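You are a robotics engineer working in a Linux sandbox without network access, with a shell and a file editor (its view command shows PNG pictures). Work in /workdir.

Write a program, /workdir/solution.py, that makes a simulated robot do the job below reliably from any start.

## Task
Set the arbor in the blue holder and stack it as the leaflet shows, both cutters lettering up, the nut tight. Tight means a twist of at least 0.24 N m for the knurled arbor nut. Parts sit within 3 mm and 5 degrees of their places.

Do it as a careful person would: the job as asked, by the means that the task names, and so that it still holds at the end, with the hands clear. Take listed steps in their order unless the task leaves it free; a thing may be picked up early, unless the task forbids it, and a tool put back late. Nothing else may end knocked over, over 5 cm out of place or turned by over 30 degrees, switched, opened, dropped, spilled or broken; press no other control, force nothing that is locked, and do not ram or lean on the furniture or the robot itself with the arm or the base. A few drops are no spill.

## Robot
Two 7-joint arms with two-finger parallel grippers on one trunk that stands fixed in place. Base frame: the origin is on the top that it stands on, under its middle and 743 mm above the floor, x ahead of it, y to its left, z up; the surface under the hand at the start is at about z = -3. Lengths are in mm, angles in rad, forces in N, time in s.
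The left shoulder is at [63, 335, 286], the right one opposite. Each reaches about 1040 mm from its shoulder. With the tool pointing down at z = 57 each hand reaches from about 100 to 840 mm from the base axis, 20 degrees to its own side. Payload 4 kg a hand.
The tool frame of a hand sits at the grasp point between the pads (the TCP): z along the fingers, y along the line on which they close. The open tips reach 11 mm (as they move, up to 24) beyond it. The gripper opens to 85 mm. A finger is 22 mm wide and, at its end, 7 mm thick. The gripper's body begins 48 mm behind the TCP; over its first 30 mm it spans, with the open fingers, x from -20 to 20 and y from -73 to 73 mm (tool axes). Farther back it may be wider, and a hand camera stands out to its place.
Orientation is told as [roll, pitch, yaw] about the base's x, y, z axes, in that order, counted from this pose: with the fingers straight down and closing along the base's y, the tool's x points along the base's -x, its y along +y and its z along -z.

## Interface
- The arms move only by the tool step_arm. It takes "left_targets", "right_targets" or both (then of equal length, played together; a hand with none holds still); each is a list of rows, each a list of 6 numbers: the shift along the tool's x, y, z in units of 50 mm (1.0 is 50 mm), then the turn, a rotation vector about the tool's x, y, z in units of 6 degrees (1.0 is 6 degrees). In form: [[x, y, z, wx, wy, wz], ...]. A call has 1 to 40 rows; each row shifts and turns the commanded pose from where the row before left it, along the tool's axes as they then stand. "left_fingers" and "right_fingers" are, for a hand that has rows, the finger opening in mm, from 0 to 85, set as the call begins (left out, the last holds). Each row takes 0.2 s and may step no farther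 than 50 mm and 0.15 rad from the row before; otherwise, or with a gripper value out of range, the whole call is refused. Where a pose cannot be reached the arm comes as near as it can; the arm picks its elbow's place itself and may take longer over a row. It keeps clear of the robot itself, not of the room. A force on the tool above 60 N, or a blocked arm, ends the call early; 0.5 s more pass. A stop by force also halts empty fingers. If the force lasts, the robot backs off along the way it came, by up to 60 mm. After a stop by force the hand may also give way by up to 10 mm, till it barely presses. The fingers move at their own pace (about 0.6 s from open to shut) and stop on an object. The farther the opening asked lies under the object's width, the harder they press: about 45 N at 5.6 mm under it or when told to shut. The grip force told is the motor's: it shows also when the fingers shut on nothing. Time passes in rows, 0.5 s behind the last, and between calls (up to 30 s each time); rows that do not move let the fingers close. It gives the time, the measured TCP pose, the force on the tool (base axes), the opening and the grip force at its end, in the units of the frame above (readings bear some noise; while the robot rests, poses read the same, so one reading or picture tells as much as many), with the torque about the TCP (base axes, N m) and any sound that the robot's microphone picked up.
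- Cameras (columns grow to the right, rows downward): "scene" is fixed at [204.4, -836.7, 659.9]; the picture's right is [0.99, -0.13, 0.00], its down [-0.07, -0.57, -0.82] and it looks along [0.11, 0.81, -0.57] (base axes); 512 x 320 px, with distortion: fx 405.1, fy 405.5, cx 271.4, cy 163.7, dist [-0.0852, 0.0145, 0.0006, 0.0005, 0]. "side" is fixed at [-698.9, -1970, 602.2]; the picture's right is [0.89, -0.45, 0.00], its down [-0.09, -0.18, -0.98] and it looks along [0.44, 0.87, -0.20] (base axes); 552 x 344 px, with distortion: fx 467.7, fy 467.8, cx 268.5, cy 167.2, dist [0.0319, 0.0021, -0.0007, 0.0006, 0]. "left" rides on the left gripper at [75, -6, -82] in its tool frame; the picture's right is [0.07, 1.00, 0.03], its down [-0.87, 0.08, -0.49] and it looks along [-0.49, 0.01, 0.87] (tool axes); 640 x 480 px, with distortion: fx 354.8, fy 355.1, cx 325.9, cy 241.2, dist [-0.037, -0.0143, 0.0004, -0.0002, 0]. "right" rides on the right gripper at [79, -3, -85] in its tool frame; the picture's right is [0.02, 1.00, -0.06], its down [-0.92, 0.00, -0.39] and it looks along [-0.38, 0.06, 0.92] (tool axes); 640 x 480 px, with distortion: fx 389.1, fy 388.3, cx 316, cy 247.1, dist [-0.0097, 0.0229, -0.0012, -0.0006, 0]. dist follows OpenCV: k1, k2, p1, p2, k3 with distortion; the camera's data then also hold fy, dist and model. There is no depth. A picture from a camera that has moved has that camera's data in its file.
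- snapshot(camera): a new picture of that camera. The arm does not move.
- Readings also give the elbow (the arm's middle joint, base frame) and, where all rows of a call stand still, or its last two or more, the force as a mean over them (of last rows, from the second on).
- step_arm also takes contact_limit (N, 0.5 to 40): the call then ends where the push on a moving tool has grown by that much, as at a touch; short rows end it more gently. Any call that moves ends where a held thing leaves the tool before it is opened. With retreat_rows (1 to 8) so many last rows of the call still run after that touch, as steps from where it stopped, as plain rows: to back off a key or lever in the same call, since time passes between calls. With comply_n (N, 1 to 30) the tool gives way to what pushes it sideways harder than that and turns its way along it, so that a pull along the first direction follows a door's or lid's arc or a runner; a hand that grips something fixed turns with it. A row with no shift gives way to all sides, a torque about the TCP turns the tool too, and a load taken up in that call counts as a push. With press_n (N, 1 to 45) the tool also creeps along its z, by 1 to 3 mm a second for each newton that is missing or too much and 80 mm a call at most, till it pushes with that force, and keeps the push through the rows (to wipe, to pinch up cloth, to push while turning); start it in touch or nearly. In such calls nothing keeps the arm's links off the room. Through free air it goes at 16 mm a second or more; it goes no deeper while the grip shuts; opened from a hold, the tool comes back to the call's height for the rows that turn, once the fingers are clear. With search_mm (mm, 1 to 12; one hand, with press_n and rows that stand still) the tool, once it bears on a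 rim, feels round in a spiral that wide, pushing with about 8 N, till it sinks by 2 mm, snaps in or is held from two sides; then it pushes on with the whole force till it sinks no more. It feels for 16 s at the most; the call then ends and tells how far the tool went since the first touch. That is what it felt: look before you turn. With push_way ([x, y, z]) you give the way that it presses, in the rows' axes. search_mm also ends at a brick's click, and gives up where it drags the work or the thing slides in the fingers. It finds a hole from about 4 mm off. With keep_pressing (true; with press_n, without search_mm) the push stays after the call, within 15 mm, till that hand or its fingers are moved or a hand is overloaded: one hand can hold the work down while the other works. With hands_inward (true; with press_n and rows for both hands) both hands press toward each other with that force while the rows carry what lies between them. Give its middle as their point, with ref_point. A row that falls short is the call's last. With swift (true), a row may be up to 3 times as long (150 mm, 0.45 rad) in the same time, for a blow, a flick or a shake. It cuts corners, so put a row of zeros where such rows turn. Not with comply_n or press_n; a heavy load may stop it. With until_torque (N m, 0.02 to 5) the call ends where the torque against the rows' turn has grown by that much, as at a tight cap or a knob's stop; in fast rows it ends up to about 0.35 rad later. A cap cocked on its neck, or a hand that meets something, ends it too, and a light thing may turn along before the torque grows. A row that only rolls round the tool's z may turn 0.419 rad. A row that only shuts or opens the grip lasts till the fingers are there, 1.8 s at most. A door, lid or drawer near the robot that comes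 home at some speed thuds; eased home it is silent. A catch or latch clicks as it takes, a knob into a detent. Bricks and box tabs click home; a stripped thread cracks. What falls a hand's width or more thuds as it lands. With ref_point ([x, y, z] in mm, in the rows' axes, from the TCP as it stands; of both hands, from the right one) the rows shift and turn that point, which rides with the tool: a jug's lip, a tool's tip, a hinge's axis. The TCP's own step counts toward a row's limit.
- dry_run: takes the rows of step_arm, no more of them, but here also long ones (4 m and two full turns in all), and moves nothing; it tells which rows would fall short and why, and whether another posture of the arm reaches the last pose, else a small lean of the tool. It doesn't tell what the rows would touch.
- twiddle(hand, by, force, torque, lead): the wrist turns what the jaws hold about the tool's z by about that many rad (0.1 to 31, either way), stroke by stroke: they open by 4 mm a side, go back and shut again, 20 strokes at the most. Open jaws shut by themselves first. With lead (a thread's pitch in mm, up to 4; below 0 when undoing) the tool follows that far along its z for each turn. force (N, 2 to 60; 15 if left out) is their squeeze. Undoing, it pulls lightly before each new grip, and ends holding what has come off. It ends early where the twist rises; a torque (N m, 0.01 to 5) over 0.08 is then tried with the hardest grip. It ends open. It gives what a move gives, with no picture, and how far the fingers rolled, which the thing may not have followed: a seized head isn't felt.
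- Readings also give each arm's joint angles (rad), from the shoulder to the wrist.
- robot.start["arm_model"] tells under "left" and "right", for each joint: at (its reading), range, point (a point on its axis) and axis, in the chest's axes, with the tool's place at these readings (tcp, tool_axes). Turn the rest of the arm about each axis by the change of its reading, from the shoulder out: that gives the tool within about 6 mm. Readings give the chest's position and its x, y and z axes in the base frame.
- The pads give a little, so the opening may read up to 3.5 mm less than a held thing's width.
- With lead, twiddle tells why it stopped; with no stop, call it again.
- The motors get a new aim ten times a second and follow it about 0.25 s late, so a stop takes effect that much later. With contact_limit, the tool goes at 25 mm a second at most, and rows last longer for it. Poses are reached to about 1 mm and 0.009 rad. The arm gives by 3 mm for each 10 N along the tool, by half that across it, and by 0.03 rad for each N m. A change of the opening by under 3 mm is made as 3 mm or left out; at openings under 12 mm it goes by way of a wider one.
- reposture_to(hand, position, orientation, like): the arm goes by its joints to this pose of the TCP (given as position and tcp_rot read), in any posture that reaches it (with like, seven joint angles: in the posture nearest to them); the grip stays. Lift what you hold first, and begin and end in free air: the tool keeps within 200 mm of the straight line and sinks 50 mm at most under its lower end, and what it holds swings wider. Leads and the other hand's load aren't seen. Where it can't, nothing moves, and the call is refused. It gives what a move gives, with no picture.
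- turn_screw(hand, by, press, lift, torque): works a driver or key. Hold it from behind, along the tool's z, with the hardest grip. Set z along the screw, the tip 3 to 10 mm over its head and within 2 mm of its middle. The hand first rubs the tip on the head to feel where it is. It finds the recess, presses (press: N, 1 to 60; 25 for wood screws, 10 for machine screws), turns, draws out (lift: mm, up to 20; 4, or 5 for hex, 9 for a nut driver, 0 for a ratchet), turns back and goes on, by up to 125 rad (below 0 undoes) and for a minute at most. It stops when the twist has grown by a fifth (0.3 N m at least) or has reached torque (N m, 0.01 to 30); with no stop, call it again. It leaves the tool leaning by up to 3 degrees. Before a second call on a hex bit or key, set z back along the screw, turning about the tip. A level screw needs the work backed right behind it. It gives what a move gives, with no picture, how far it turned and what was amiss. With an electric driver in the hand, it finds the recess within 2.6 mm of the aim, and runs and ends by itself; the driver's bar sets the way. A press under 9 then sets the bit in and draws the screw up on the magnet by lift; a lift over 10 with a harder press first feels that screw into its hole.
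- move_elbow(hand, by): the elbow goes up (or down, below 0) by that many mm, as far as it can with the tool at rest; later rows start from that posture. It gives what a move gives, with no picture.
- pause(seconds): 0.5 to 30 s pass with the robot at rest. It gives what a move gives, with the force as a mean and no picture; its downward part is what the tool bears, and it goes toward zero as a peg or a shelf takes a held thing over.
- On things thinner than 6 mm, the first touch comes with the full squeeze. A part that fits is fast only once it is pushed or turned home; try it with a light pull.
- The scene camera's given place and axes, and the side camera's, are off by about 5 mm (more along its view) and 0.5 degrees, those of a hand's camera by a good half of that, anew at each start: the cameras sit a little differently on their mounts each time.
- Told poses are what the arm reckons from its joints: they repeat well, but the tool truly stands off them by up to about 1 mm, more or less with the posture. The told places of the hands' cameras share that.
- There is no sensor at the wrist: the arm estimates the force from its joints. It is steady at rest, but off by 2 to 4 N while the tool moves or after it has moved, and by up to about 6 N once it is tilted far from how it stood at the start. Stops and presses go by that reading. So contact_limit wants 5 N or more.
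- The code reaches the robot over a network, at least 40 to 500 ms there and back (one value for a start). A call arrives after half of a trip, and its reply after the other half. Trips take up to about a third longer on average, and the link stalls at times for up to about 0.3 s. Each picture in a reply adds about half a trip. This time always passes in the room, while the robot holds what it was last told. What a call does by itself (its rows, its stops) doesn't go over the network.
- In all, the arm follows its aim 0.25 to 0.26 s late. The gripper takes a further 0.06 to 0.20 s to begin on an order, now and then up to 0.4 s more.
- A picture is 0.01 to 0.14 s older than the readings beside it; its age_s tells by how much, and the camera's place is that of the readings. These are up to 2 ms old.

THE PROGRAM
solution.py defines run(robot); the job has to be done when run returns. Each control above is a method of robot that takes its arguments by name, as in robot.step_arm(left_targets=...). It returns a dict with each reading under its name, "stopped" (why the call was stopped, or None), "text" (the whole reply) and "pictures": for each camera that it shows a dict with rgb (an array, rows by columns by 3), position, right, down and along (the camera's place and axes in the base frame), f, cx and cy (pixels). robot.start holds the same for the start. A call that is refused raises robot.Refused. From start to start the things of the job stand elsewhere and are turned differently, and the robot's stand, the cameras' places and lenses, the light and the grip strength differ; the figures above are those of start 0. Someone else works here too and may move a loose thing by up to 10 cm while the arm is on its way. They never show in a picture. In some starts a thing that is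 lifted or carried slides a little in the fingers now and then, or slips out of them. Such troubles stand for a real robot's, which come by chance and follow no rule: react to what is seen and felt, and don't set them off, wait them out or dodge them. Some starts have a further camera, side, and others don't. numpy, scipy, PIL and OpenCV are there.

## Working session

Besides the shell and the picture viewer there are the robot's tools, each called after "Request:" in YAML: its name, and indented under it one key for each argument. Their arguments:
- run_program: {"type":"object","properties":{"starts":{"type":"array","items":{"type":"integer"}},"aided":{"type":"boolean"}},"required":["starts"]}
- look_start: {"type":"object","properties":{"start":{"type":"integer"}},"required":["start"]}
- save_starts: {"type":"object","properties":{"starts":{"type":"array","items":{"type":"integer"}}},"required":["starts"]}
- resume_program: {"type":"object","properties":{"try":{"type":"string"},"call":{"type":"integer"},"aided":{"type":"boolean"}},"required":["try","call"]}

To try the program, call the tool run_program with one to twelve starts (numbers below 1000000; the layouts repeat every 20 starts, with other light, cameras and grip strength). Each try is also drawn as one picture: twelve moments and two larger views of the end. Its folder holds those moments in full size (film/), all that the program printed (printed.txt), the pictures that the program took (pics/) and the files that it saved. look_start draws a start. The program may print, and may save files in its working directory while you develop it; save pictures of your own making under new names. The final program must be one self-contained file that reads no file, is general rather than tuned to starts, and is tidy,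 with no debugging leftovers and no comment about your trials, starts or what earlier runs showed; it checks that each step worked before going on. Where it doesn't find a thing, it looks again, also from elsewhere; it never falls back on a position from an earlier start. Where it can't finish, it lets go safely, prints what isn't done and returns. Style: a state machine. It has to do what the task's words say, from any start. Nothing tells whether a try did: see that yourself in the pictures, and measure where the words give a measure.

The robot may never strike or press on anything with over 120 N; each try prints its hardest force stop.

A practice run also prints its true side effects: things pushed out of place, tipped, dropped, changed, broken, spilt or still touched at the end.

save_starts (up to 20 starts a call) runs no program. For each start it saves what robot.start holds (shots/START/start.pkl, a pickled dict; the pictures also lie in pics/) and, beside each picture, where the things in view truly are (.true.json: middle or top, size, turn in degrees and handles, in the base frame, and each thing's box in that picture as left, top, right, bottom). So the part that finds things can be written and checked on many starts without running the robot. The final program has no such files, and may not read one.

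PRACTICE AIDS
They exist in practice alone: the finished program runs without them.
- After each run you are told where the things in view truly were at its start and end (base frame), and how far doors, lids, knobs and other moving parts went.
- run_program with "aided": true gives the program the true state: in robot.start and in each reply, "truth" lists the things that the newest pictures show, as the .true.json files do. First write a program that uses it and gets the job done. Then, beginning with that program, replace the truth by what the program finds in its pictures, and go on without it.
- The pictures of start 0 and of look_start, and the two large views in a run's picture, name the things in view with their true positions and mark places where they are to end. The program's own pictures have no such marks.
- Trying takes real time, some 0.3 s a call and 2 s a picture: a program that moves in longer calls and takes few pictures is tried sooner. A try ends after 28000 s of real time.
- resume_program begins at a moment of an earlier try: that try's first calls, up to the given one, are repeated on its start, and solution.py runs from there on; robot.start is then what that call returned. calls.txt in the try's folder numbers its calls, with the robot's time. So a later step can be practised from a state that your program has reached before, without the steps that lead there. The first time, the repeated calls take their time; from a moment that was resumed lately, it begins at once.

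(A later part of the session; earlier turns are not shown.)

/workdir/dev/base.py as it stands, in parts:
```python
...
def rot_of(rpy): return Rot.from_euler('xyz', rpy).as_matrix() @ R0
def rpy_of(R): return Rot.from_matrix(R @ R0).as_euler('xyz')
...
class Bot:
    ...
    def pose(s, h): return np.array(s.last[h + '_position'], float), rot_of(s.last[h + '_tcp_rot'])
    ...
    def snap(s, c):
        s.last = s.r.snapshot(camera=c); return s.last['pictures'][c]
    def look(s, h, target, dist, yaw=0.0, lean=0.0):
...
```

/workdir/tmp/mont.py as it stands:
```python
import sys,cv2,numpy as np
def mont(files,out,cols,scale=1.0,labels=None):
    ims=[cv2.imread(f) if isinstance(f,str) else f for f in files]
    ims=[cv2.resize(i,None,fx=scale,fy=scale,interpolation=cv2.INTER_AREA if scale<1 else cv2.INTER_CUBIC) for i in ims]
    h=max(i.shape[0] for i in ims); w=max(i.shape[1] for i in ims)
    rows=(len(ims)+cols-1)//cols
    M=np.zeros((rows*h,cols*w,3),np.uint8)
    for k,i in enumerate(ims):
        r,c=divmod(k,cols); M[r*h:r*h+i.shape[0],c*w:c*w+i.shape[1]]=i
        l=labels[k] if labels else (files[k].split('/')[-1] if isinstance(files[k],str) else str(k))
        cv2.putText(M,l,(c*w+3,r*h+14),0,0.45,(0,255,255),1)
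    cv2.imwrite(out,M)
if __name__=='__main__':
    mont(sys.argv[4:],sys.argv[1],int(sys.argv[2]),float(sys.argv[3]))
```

View /workdir/tmp/m1.png

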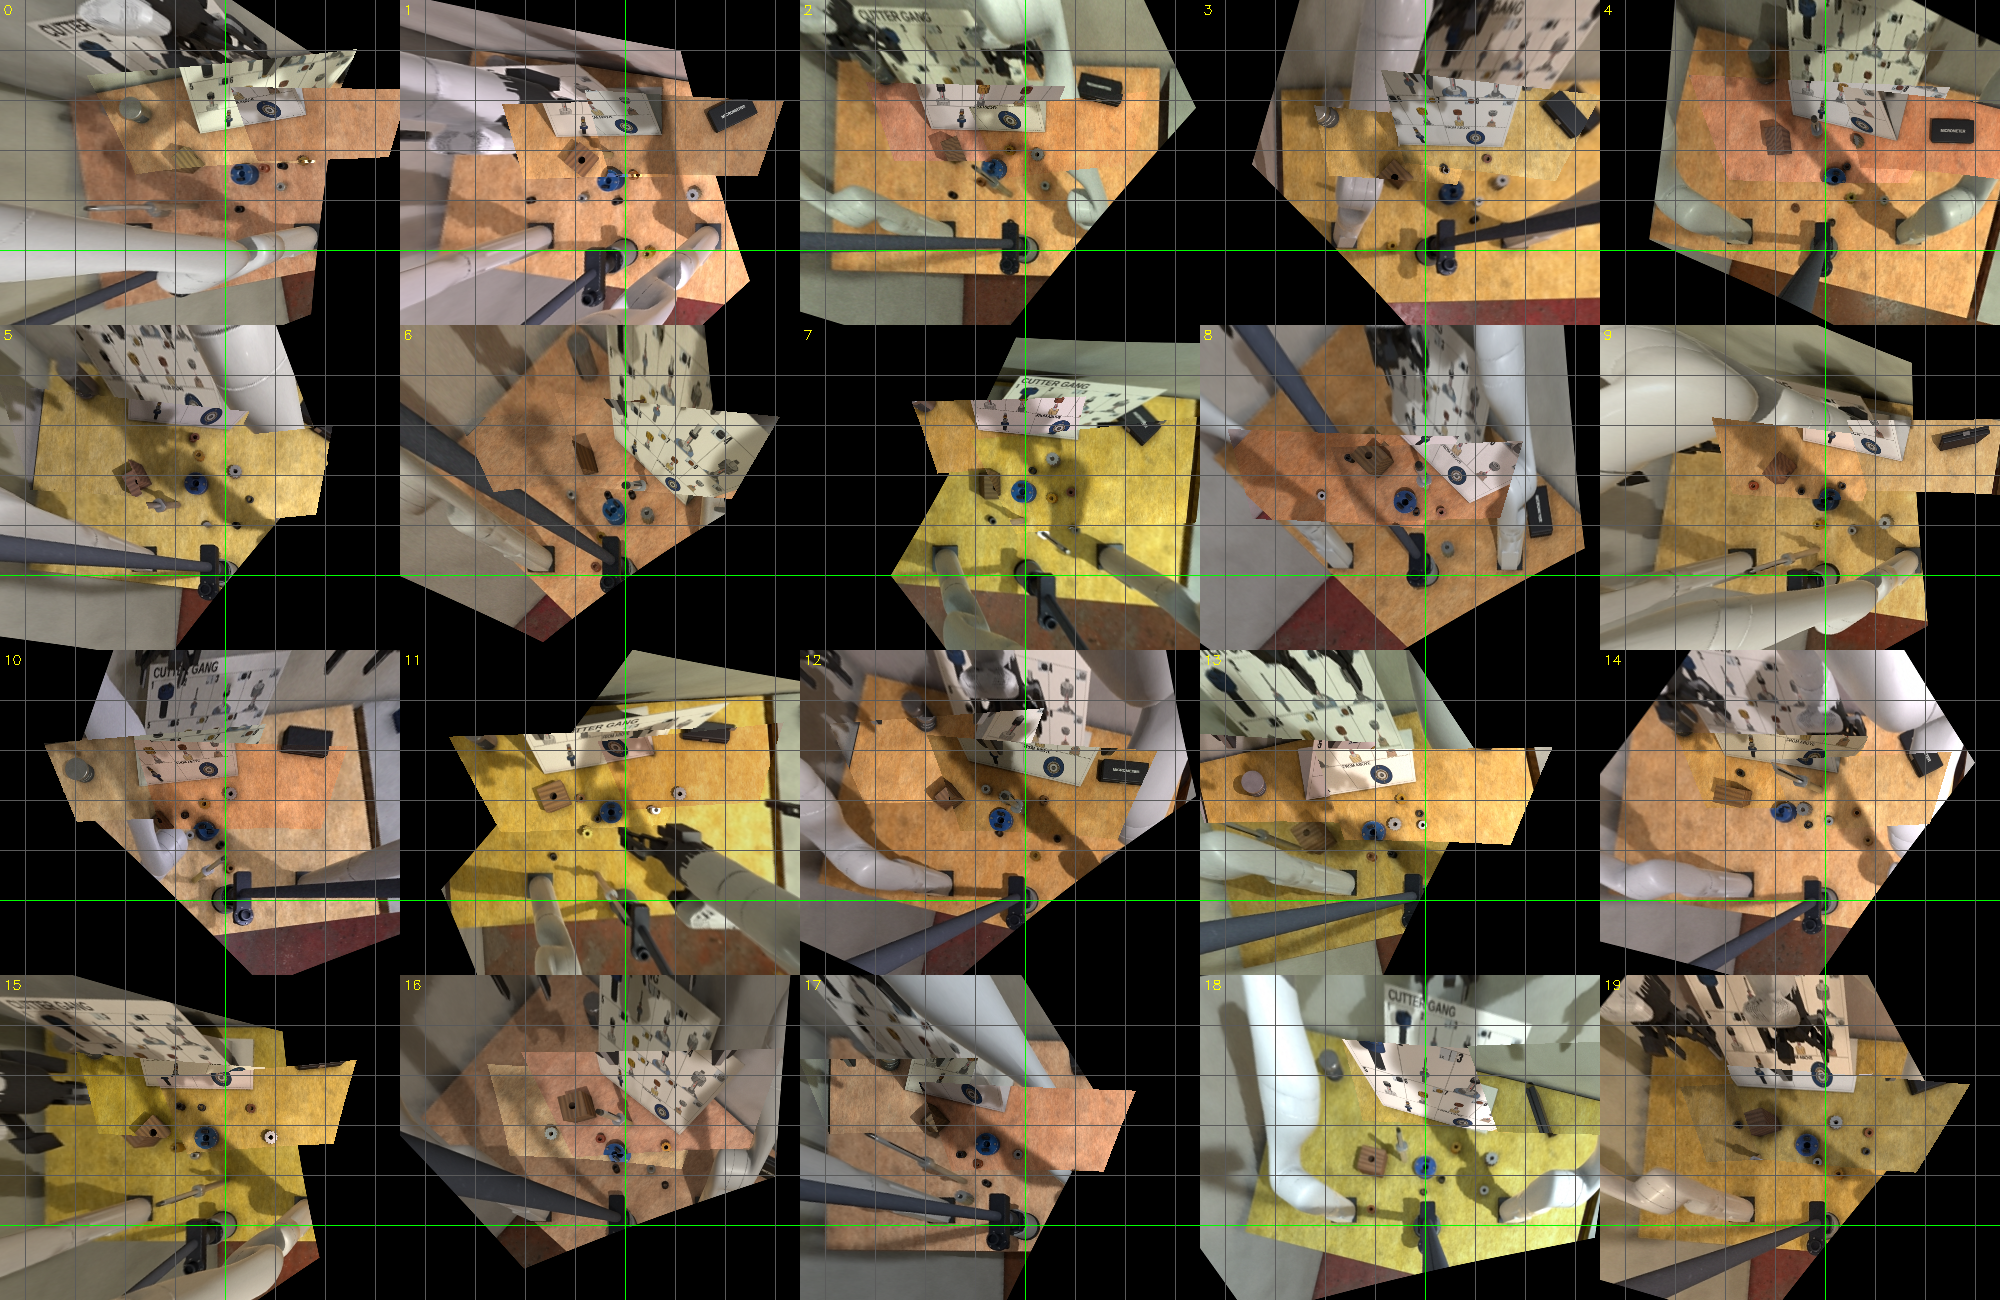

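```bash
cd /workdir; python3 -c "
import cv2,scipy,numpy;print(cv2.__version__,scipy.__version__,numpy.__version__)"; python3 -c "import matplotlib"; df -h /workdir | tail -1
cat >> dev/base.py <<'E'
SH = {'left': np.array([60., 330.]), 'right': np.array([60., -330.])}
SIDE = {'left': 1, 'right': -1}
def wrap(a): return (a + math.pi) % (2 * math.pi) - math.pi
def orient(phi, tilt=0.0): return rot_of([0, tilt, phi - math.pi])
def az(h, p): return math.atan2(p[1] - SH[h][1], p[0] - SH[h][0])
class Bot2(Bot):
    def __init__(s, robot):
        super().__init__(robot)
        s.shots = []; s.ht = {}
        for h in SH:
            p, R = s.pose(h); rel0 = -SIDE[h] * robot.start[h + '_joint angles'][6]
            phi = math.atan2(R[1, 0], R[0, 0]); a = az(h, p)
            s.ht[h] = (a + rel0 + wrap(phi - a - rel0), math.asin(R[2, 0]))
    def go(s, h, p, phi=None, tilt=None, fingers=None, step=45.0, turn=0.13, still=0, **kw):
        p = np.array(p, float); p0, Ra = s.cmd[h]; f0, t0 = s.ht[h]
        phi = f0 if phi is None else phi; tilt = t0 if tilt is None else tilt
        n = max(1, int(math.ceil(max(np.linalg.norm(p - p0) / step, math.hypot(phi - f0, tilt - t0) / turn))))
        rows = []; pa = p0
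        for i in range(1, n + 1):
            k = i / n; pb = p0 + (p - p0) * k; Rb = orient(f0 + (phi - f0) * k, t0 + (tilt - t0) * k)
            rows.append([float(v) for v in np.r_[Ra.T @ (pb - pa) / 50, Rot.from_matrix(Ra.T @ Rb).as_rotvec() / math.radians(6)]]); pa, Ra = pb, Rb
        rows += [[0.0] * 6] * still
        for i in range(0, len(rows), 40):
            a = {h + '_targets': rows[i:i + 40]}
            if fingers is not None: a[h + '_fingers'] = fingers
            s.last = s.r.step_arm(**a, **kw)
            if s.last['stopped']: break
        s.cmd[h] = (p, Ra); s.ht[h] = (phi, tilt)
        q, Q = s.pose(h)
        if s.last['stopped'] or np.linalg.norm(q - p) > 3 or kw.get('press_n'):
            print('MOVE', h, p, q, s.last['stopped']); s.cmd[h] = (q, Q)
        return s.last
    def shot(s, h, tag=''):
        pic = s.snap(h); p, R = s.pose(h)
        d = {k: v for k, v in pic.items() if k != 'rgb'}
        d['png'] = cv2.imencode('.png', np.array(pic['rgb']))[1]
        d.update(hand=h, p=p, R=R, tag=tag, q=s.last[h + '_joint angles'], gap=s.last[h + '_finger_gap'], truth=s.last.get('truth'))
        s.shots.append(d); return pic
    def save(s): pickle.dump(s.shots, open('shots.pkl', 'wb'))
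    def tell(s, h, tag=''):
        L = s.last; print(tag, h, L[h + '_position'], L[h + '_tcp_rot'], 'F', L[h + '_contact_force'], 'T', L[h + '_torque'], 'gap', L[h + '_finger_gap'], L[h + '_finger_force'], 'q', L[h + '_joint angles'], L['stopped'], L.get('sound', ''))
E
cat dev/base.py > solution.py; cat >> solution.py <<'E'
def run(robot):
    b = Bot2(robot)
    PARK = {'left': [270, 400, 420], 'right': [230, -330, 420]}
    for h in SH:
        p = b.pose(h)[0]; b.go(h, [p[0], p[1], 400]); b.tell(h, 'up')
    for h in SH:
        b.go(h, PARK[h], az(h, PARK[h]) - SIDE[h] * 1.4); b.tell(h, 'park'); print(b.last[h + '_elbow'])
    ST = {'left': [(230, 420, -1.6), (430, 330, -1.2), (430, 110, -2.2), (190, 150, -1.6), (310, 60, 0.3)],
          'right': [(330, -260, 1.6), (430, -60, 2.2), (170, -130, 1.6), (250, 30, 0.8), (340, 150, -0.6)]}
    for h in SH:
        for x, y, rel in ST[h]:
            phi = az(h, (x, y)) + rel; R = orient(phi, 0.35)
            p = np.array([x, y, 440]) - R @ b.cam[h][0]
            b.go(h, p, phi, 0.35, still=2); b.shot(h, 'survey'); b.tell(h, 'survey')
        p = [290, 60 * SIDE[h], 300]
        for rel in (-2.1, -0.7, 0.7, 2.1):
            b.go(h, p, az(h, p) + rel, 0, still=2); b.shot(h, 'spin'); b.tell(h, 'spin')
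        b.go(h, p, fingers=0, still=4); b.shot(h, 'shut')
        b.go(h, p, fingers=30, still=4); b.shot(h, 'half')
        b.go(h, PARK[h], az(h, PARK[h]) - SIDE[h] * 1.4, fingers=85); b.tell(h, 'park')
    b.save()
E
```

```text
4.12.0 1.16.1 2.3.5
/dev/vda        252G  1.5G   80G   2% /Traceback (most recent call last):
  File "<string>", line 1, in <module>
    import matplotlib
ModuleNotFoundError: No module named 'matplotlib'
```

Request:
run_program:
  starts: [1,8]
  aided: true

```text
start 1: the program crashed; ended at 12 s after 6 calls; force stops 0; side effects: none; picture: runs/005_start1/film.png
truly, at the start (base frame, mm): stub arbor middle [382.0, 52.0, 102.0], turned 88.0 degrees; short collar middle [206.0, 367.0, 3.0], turned 107.0 degrees; large slab cutter middle [232.0, -283.0, 10.0], turned 48.0 degrees; long collar middle [204.0, 21.0, 7.0], turned 159.0 degrees; small slab cutter middle [4.0, -106.0, 7.0], turned 129.0 degrees; running bush middle [304.0, -41.0, 4.0], turned 45.0 degrees; knurled arbor nut middle [217.0, 152.0, 6.0], turned -172.0 degrees; leaflet middle [555.0, 64.0, 132.0], turned -89.0 degrees; arbor block middle [360.0, 173.0, 24.0], turned -39.0 degrees; micrometer case middle [542.0, -418.0, 13.0], turned -64.0 degrees
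truly, at the end (base frame, mm): stub arbor middle [382.0, 52.0, 102.0], turned 88.0 degrees; short collar middle [206.0, 367.0, 3.0], turned 107.0 degrees; large slab cutter middle [232.0, -283.0, 10.0], turned 48.0 degrees; long collar middle [204.0, 21.0, 7.0], turned 159.0 degrees; small slab cutter middle [4.0, -106.0, 7.0], turned 129.0 degrees; running bush middle [304.0, -41.0, 4.0], turned 45.0 degrees; knurled arbor nut middle [217.0, 152.0, 6.0], turned -172.0 degrees
up left [437.1, 143.4, 400.2] [-0.002, -0.002, 0.002] F [0.7, -0.5, -0.5] T [0.08, 0.08, -0.17] gap 85.3 0.0 q [-0.005, 0.323, -0.691, 1.244, 0.204, 1.641, 2.496] None 
up right [479.1, -255.6, 400.3] [0.002, -0.001, 0.0] F [0.2, 0.0, -0.5] T [0.2, 0.04, -0.25] gap 85.3 0.1 q [-0.511, 0.489, -1.211, 1.22, 0.461, 1.717, 2.557] None 
park left [268.8, 399.3, 419.0] [-0.003, 0.007, 2.067] F [-1.2, -2.9, -0.8] T [0.41, -0.27, 0.05] gap 85.3 0.0 q [-0.553, -0.225, -0.154, 1.688, -0.04, 1.672, 1.475] None 
[-23.1, 284.9, 696.0]
park right [229.6, -330.3, 419.2] [0.005, 0.0, -1.746] F [-0.3, -1.0, -0.6] T [0.16, -0.09, -0.23] gap 85.3 0.0 q [-1.246, -0.496, -0.543, 1.752, -0.26, 1.81, 2.093] None 
[-11.1, -138.9, 654.0]
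Traceback (most recent call last):
  File "solution.py", line 104, in run
    b.go(h, p, phi, 0.35, still=2); b.shot(h, 'survey'); b.tell(h, 'survey')
                                    ~~~~~~^^^^^^^^^^^^^
  File "solution.py", line 83, in shot
    pic = s.snap(h); p, R = s.pose(h)
                            ~~~~~~^^^
  File "solution.py", line 18, in pose
    def pose(s, h): return np.array(s.last[h + '_position'], float), rot_of(s.last[h + '_tcp_rot'])
                                    ~~~~~~^^^^^^^^^^^^^^^^^
KeyError: 'left_position'

start 8: the program crashed; ended at 11 s after 6 calls; force stops 0; side effects: none; picture: runs/005_start8/film.png
truly, at the start (base frame, mm): stub arbor middle [354.0, -2.0, 104.0], turned -67.0 degrees; short collar middle [254.0, 35.0, 5.0], turned -30.0 degrees; large slab cutter middle [84.0, -90.0, 12.0], turned 20.0 degrees; long collar middle [461.0, 290.0, 9.0], turned 51.0 degrees; small slab cutter middle [185.0, 114.0, 9.0], turned 32.0 degrees; running bush middle [255.0, -61.0, 6.0], turned -9.0 degrees; knurled arbor nut middle [322.0, 413.0, 8.0], turned 85.0 degrees; leaflet middle [509.0, -89.0, 134.0], turned -135.0 degrees; arbor block middle [451.0, 188.0, 26.0], turned -134.0 degrees
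truly, at the end (base frame, mm): stub arbor middle [354.0, -2.0, 104.0], turned -67.0 degrees; short collar middle [254.0, 35.0, 5.0], turned -30.0 degrees; large slab cutter middle [84.0, -90.0, 12.0], turned 20.0 degrees; long collar middle [461.0, 290.0, 9.0], turned 51.0 degrees; small slab cutter middle [185.0, 114.0, 9.0], turned 32.0 degrees; running bush middle [255.0, -61.0, 6.0], turned -9.0 degrees; knurled arbor nut middle [322.0, 413.0, 8.0], turned 85.0 degrees; micrometer case middle [230.0, -441.0, 14.0], turned -171.0 degrees
up left [405.1, 362.8, 400.4] [0.0, -0.001, 0.003] F [0.7, -1.2, -1.2] T [0.15, 0.1, -0.03] gap 85.2 0.0 q [1.962, -0.609, 1.253, 1.508, 0.593, 1.801, 2.52] None 
up right [375.1, -24.7, 400.7] [0.002, -0.002, 0.0] F [2.4, 1.6, -0.3] T [-0.2, 0.35, -0.16] gap 85.2 0.0 q [0.74, 0.302, -0.04, 1.197, 0.012, 1.641, 2.365] None 
park left [270.0, 399.3, 419.2] [0.0, 0.002, 2.067] F [2.3, -0.4, -0.6] T [0.13, 0.3, 0.06] gap 85.2 0.1 q [0.855, -0.386, 0.705, 1.707, 0.25, 1.73, 0.929] None 
[-35.7, 450.9, 677.1]
park right [229.3, -330.6, 419.4] [0.0, -0.003, -1.746] F [4.3, 0.2, 2.0] T [0.09, 0.52, -0.1] gap 85.2 0.1 q [0.431, -0.367, 0.236, 1.77, 0.087, 1.73, 1.199] None 
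[-72.9, -397.2, 678.9]
Traceback (most recent call last):
  File "solution.py", line 104, in run
    b.go(h, p, phi, 0.35, still=2); b.shot(h, 'survey'); b.tell(h, 'survey')
                                    ~~~~~~^^^^^^^^^^^^^
  File "solution.py", line 83, in shot
    pic = s.snap(h); p, R = s.pose(h)
                            ~~~~~~^^^
  File "solution.py", line 18, in pose
    def pose(s, h): return np.array(s.last[h + '_position'], float), rot_of(s.last[h + '_tcp_rot'])
                                    ~~~~~~^^^^^^^^^^^^^^^^^
KeyError: 'left_position'
```

```bash
cd /workdir; python3 - <<'E'
s=open('dev/base.py').read()
s=s.replace("s.last = s.r.snapshot(camera=c); return s.last['pictures'][c]","s.sn = s.r.snapshot(camera=c); return s.sn['pictures'][c]")
s=s.replace("truth=s.last.get('truth')","truth=s.sn.get('truth')")
s+='''
def ik(h, p, R):
    s = SIDE[h]; w = np.array(p) - 309.5 * R[:, 2] - np.r_[SH[h], 286.0]
    a = math.atan2(w[1], w[0]); d = np.linalg.norm(w); L1, L2 = 420.8, 314.4
    q4 = math.acos(np.clip((d * d - L1 * L1 - L2 * L2) / (2 * L1 * L2), -1, 1))
    q2 = math.atan2(math.hypot(w[0], w[1]), w[2]) - math.atan2(L2 * math.sin(q4), L1 + L2 * math.cos(q4))
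    W = Rot.from_euler('ZY', [a, q2 + q4]).as_matrix().T @ R @ np.diag([-1., -1, 1])
    q5, q6, q7 = Rot.from_matrix(W).as_euler('ZYZ')
    return [float(v) for v in (-s * a, q2, 0, q4, s * q5, q6, s * q7)]
def repost(b, h, p, rel, tilt=0.0):
    phi = az(h, p) + rel; R = orient(phi, tilt)
    b.last = b.r.reposture_to(hand=h, position=[float(v) for v in p], orientation=[float(v) for v in rpy_of(R)], like=ik(h, p, R))
    b.cmd[h] = (np.array(p, float), R); b.ht[h] = (phi, tilt)
'''
open('dev/base.py','w').write(s)
E
cat dev/base.py > solution.py; cat >> solution.py <<'E'
def run(robot):
    b = Bot2(robot)
    PARK = {'left': [300, 400, 420], 'right': [260, -330, 420]}
    for h in SH:
        p = b.pose(h)[0]; b.go(h, [p[0], p[1], 400]); b.tell(h, 'up')
    for h in SH:
        b.go(h, PARK[h], az(h, PARK[h]) - SIDE[h] * 1.4)
        repost(b, h, PARK[h], - SIDE[h] * 1.4); b.tell(h, 'park'); print(b.last[h + '_elbow'])
    ST = {'left': [(230, 420, -1.6), (430, 330, -1.2), (430, 110, -2.2), (190, 150, -1.6), (310, 60, 0.3)],
          'right': [(330, -260, 1.6), (430, -60, 2.2), (170, -130, 1.6), (250, 30, 0.8), (340, 150, -0.6)]}
    for h in SH:
        for x, y, rel in ST[h]:
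            phi = az(h, (x, y)) + rel; R = orient(phi, 0.35)
            p = np.array([x, y, 440]) - R @ b.cam[h][0]
            b.go(h, p, phi, 0.35, still=2); b.shot(h, 'survey'); b.tell(h, 'survey'); print('  cmd', p.round(1), np.round(ik(h, p, R), 2))
        p = [290, 60 * SIDE[h], 300]
        for rel in (-2.1, -0.7, 0.7, 2.1):
            b.go(h, p, az(h, p) + rel, 0, still=2); b.shot(h, 'spin'); b.tell(h, 'spin')
        b.go(h, p, fingers=0, still=4); b.shot(h, 'shut')
        b.go(h, p, fingers=30, still=4); b.shot(h, 'half')
        b.go(h, PARK[h], az(h, PARK[h]) - SIDE[h] * 1.4, fingers=85); b.tell(h, 'park')
    b.save(); print(b.sn.keys(), b.sn['text'])
E
```

```text
(no output)
```

Request:
run_program:
  starts: [1,8]
  aided: true

```text
start 1: the program ran to its end; ended at 93 s after 52 calls; force stops 0; side effects: none; picture: runs/006_start1/film.png
truly, at the start (base frame, mm): stub arbor middle [382.0, 52.0, 102.0], turned 88.0 degrees; short collar middle [206.0, 367.0, 3.0], turned 107.0 degrees; large slab cutter middle [232.0, -283.0, 10.0], turned 48.0 degrees; long collar middle [204.0, 21.0, 7.0], turned 159.0 degrees; small slab cutter middle [4.0, -106.0, 7.0], turned 129.0 degrees; running bush middle [304.0, -41.0, 4.0], turned 45.0 degrees; knurled arbor nut middle [217.0, 152.0, 6.0], turned -172.0 degrees; leaflet middle [555.0, 64.0, 132.0], turned -89.0 degrees; arbor block middle [360.0, 173.0, 24.0], turned -39.0 degrees; micrometer case middle [542.0, -418.0, 13.0], turned -64.0 degrees
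truly, at the end (base frame, mm): stub arbor middle [382.0, 52.0, 102.0], turned 88.0 degrees; short collar middle [206.0, 367.0, 3.0], turned 107.0 degrees; large slab cutter middle [232.0, -283.0, 10.0], turned 48.0 degrees; long collar middle [204.0, 21.0, 7.0], turned 159.0 degrees; small slab cutter middle [4.0, -106.0, 7.0], turned 129.0 degrees; running bush middle [304.0, -41.0, 4.0], turned 45.0 degrees; knurled arbor nut middle [217.0, 152.0, 6.0], turned -172.0 degrees
075, 1.271, -0.78] None 
spin left [290.0, 60.0, 299.5] [0.005, 0.0, -1.909] F [-0.3, -1.3, -0.3] T [0.23, -0.12, -0.09] gap 85.3 0.0 q [0.592, 0.141, -0.312, 1.74, 0.047, 1.264, -2.147] None 
park left [301.1, 400.1, 419.7] [0.002, 0.004, 2.021] F [-0.5, -1.1, -1.1] T [0.1, -0.19, -0.16] gap 85.3 0.0 q [0.305, -0.183, 0.466, 1.644, 0.079, 1.663, 1.281] None 
survey right [345.1, -304.1, 333.1] [0.005, 0.353, -1.288] F [-1.1, -0.4, -2.3] T [0.19, -0.22, -0.35] gap 85.3 0.1 q [0.002, 0.04, 0.26, 1.798, -0.314, 1.492, 2.166] None 
  cmd [ 345.4 -304.   333.7] [-0.24  0.05  0.    1.79 -0.3   1.49  2.14]
survey right [475.0, -72.2, 333.3] [0.004, 0.353, -0.309] F [-1.9, 0.1, -1.3] T [0.16, -0.37, -0.16] gap 85.3 0.1 q [0.391, 0.635, -0.035, 0.941, -0.222, 1.826, 2.382] None 
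  cmd [475.1 -71.9 333.7] [ 0.41  0.63  0.    0.94 -0.24  1.83  2.39]
survey right [212.4, -148.9, 333.4] [0.0, 0.347, -0.473] F [-1.5, 0.3, -0.9] T [-0.07, -0.29, -0.11] gap 85.3 0.0 q [0.38, -0.054, -0.103, 1.887, -0.288, 1.517, 2.232] None 
  cmd [ 212.6 -149.   333.7] [ 0.49 -0.06  0.    1.89 -0.29  1.51  2.22]
survey right [266.8, -12.9, 333.6] [0.002, 0.356, -1.253] F [-0.2, -0.1, -0.9] T [0.06, -0.16, -0.32] gap 85.3 0.0 q [0.503, 0.052, -0.234, 1.785, -0.337, 1.176, 1.264] None 
  cmd [266.8 -13.5 333.7] [ 0.73  0.04  0.    1.79 -0.35  1.18  1.26]
survey right [299.2, 128.0, 334.2] [-0.002, 0.351, -2.702] F [-1.2, -2.4, -0.6] T [0.55, -0.22, -0.15] gap 85.3 0.1 q [1.227, 0.309, -0.007, 1.459, 0.276, 1.134, -0.88] None 
  cmd [299.  127.8 333.7] [ 1.24  0.31  0.    1.46  0.27  1.14 -0.88]
spin right [290.2, -59.9, 300.0] [-0.001, 0.0, 1.906] F [-1.3, 0.7, 0.3] T [-0.04, -0.14, -0.14] gap 85.3 0.3 q [1.108, 0.126, 0.283, 1.751, -0.037, 1.269, -2.054] None 
spin right [290.0, -59.7, 299.5] [0.003, 0.0, -2.979] F [-1.5, 0.3, -1.6] T [0.1, -0.35, 0.03] gap 85.3 0.0 q [0.976, 0.131, 0.127, 1.744, -0.014, 1.271, -0.682] None 
spin right [289.7, -59.9, 299.6] [0.0, 0.0, -1.579] F [-1.0, 0.2, 0.0] T [0.23, -0.25, -0.28] gap 85.3 0.1 q [0.918, 0.129, 0.065, 1.745, -0.009, 1.269, 0.71] None 
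spin right [289.6, -59.7, 299.6] [0.006, 0.0, -0.176] F [-1.3, -0.8, -2.0] T [0.22, -0.2, -0.28] gap 85.3 0.0 q [0.78, 0.131, -0.093, 1.745, 0.01, 1.262, 2.091] None 
park right [259.7, -330.1, 418.9] [-0.005, 0.004, -1.749] F [-0.9, 1.9, -0.8] T [-0.09, -0.13, -0.08] gap 85.3 0.0 q [0.415, -0.291, 0.271, 1.728, 0.073, 1.698, 1.246] None 
dict_keys(['stopped', 'text', 'taken', 'truth', 'pictures']) taken

start 8: the program ran to its end; ended at 86 s after 52 calls; force stops 0; side effects: none; picture: runs/006_start8/film.png
truly, at the start (base frame, mm): stub arbor middle [354.0, -2.0, 104.0], turned -67.0 degrees; short collar middle [254.0, 35.0, 5.0], turned -30.0 degrees; large slab cutter middle [84.0, -90.0, 12.0], turned 20.0 degrees; long collar middle [461.0, 290.0, 9.0], turned 51.0 degrees; small slab cutter middle [185.0, 114.0, 9.0], turned 32.0 degrees; running bush middle [255.0, -61.0, 6.0], turned -9.0 degrees; knurled arbor nut middle [322.0, 413.0, 8.0], turned 85.0 degrees; leaflet middle [509.0, -89.0, 134.0], turned -135.0 degrees; arbor block middle [451.0, 188.0, 26.0], turned -134.0 degrees
truly, at the end (base frame, mm): stub arbor middle [354.0, -2.0, 104.0], turned -67.0 degrees; short collar middle [254.0, 35.0, 5.0], turned -30.0 degrees; large slab cutter middle [84.0, -90.0, 12.0], turned 20.0 degrees; long collar middle [461.0, 290.0, 9.0], turned 51.0 degrees; small slab cutter middle [185.0, 114.0, 9.0], turned 32.0 degrees; running bush middle [255.0, -61.0, 6.0], turned -9.0 degrees; knurled arbor nut middle [322.0, 413.0, 8.0], turned 85.0 degrees; micrometer case middle [230.0, -441.0, 14.0], turned -171.0 degrees
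159, -0.501, 1.733, 0.075, 1.265, -0.775] None 
spin left [289.8, 59.6, 299.3] [0.002, -0.002, -1.907] F [-0.9, -0.1, -0.2] T [0.06, -0.21, 0.05] gap 85.2 0.1 q [0.571, 0.145, -0.335, 1.737, 0.049, 1.265, -2.152] None 
park left [300.7, 399.9, 419.2] [0.0, 0.002, 2.024] F [-1.0, -3.2, -0.7] T [0.43, -0.23, 0.0] gap 85.2 0.1 q [0.29, -0.185, 0.45, 1.648, 0.079, 1.66, 1.276] None 
survey right [343.2, -306.0, 333.6] [0.005, 0.351, -1.286] F [-0.8, -1.1, 0.9] T [-0.03, -0.06, -0.01] gap 85.2 0.1 q [0.054, 0.035, 0.319, 1.801, -0.312, 1.496, 2.173] None 
  cmd [ 342.7 -305.5  333.8] [-0.24  0.04  0.    1.79 -0.3   1.49  2.15]
survey right [475.0, -74.5, 333.4] [0.0, 0.346, -0.31] F [0.4, 0.4, 1.3] T [-0.02, 0.12, 0.14] gap 85.2 0.1 q [0.396, 0.627, -0.023, 0.953, -0.222, 1.819, 2.388] None 
  cmd [474.8 -74.9 333.8] [ 0.41  0.63  0.    0.95 -0.24  1.83  2.39]
survey right [211.9, -152.4, 333.7] [0.0, 0.354, -0.476] F [2.9, 1.2, -1.6] T [-0.29, 0.57, -0.02] gap 85.2 0.0 q [0.38, -0.058, -0.089, 1.892, -0.29, 1.524, 2.243] None 
  cmd [ 211.8 -152.   333.8] [ 0.48 -0.06  0.    1.89 -0.28  1.52  2.23]
survey right [264.5, -15.2, 334.5] [0.002, 0.35, -1.256] F [0.3, -0.8, -1.3] T [0.23, 0.13, 0.1] gap 85.2 0.0 q [0.506, 0.044, -0.234, 1.791, -0.333, 1.178, 1.253] None 
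  cmd [264.1 -15.1 333.8] [ 0.73  0.04  0.    1.8  -0.35  1.18  1.26]
survey right [297.4, 130.1, 334.0] [-0.003, 0.349, -2.699] F [1.5, -0.2, -0.1] T [-0.03, 0.21, 0.06] gap 85.2 0.0 q [1.251, 0.312, 0.019, 1.456, 0.264, 1.134, -0.874] None 
  cmd [297.1 130.2 333.8] [ 1.24  0.31  0.    1.45  0.27  1.14 -0.89]
spin right [290.0, -59.8, 300.0] [-0.001, -0.004, 1.904] F [1.8, 1.7, 1.4] T [-0.2, 0.27, -0.02] gap 85.2 0.1 q [1.131, 0.126, 0.311, 1.752, -0.042, 1.267, -2.049] None 
spin right [290.8, -59.7, 300.2] [-0.002, 0.0, -2.977] F [1.8, -1.2, 0.4] T [0.3, 0.34, -0.21] gap 85.2 0.0 q [0.997, 0.127, 0.157, 1.745, -0.023, 1.269, -0.67] None 
spin right [289.9, -59.8, 299.9] [0.002, 0.0, -1.581] F [2.1, 1.7, 0.1] T [-0.26, 0.11, 0.06] gap 85.2 0.0 q [0.935, 0.127, 0.084, 1.745, -0.01, 1.267, 0.71] None 
spin right [290.5, -60.0, 300.5] [0.003, 0.003, -0.176] F [1.1, 0.3, 0.1] T [-0.01, 0.13, -0.06] gap 85.2 0.0 q [0.794, 0.131, -0.072, 1.74, 0.005, 1.269, 2.1] None 
park right [259.6, -330.5, 420.2] [-0.004, 0.002, -1.744] F [2.4, 1.7, -0.7] T [-0.25, 0.29, -0.03] gap 85.2 0.0 q [0.442, -0.295, 0.286, 1.726, 0.08, 1.702, 1.241] None 
dict_keys(['stopped', 'text', 'taken', 'truth', 'pictures']) taken
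```

```bash
cd /workdir; ls -la runs/006_start8; python3 tmp/mont.py tmp/m1.png 5 0.6 $(ls runs/006_start8/pics/*.png | grep -v 000_ | head -20); sed -i 's/^        L = s.last; print(tag/        L = s.last; QUIET or print(tag/' solution.py; sed -i "s/; print('  cmd'.*//; s/; print(b.last\[h + '_elbow'\])//; s/; print(b.sn.keys().*//" solution.py; echo "QUIET=True" >> solution.py
```

```text
total 11456
drwxr-xr-x 4 agent agent     4096 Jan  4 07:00 .
drwxr-xr-x 8 agent agent     4096 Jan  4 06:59 ..
-rw-r--r-- 1 agent agent      984 Jan  1  1970 calls.txt
drwxr-xr-x 2 agent agent     4096 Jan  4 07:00 film
-rw-r--r-- 1 agent agent  1529872 Jan  1  1970 film.png
drwxr-xr-x 2 agent agent     4096 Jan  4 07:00 pics
-rw-r--r-- 1 agent agent     4855 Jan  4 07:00 printed.txt
-rw-r--r-- 1 agent agent 10160882 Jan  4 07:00 shots.pkl
-rw-r--r-- 1 agent agent     7030 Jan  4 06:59 solution.py
```

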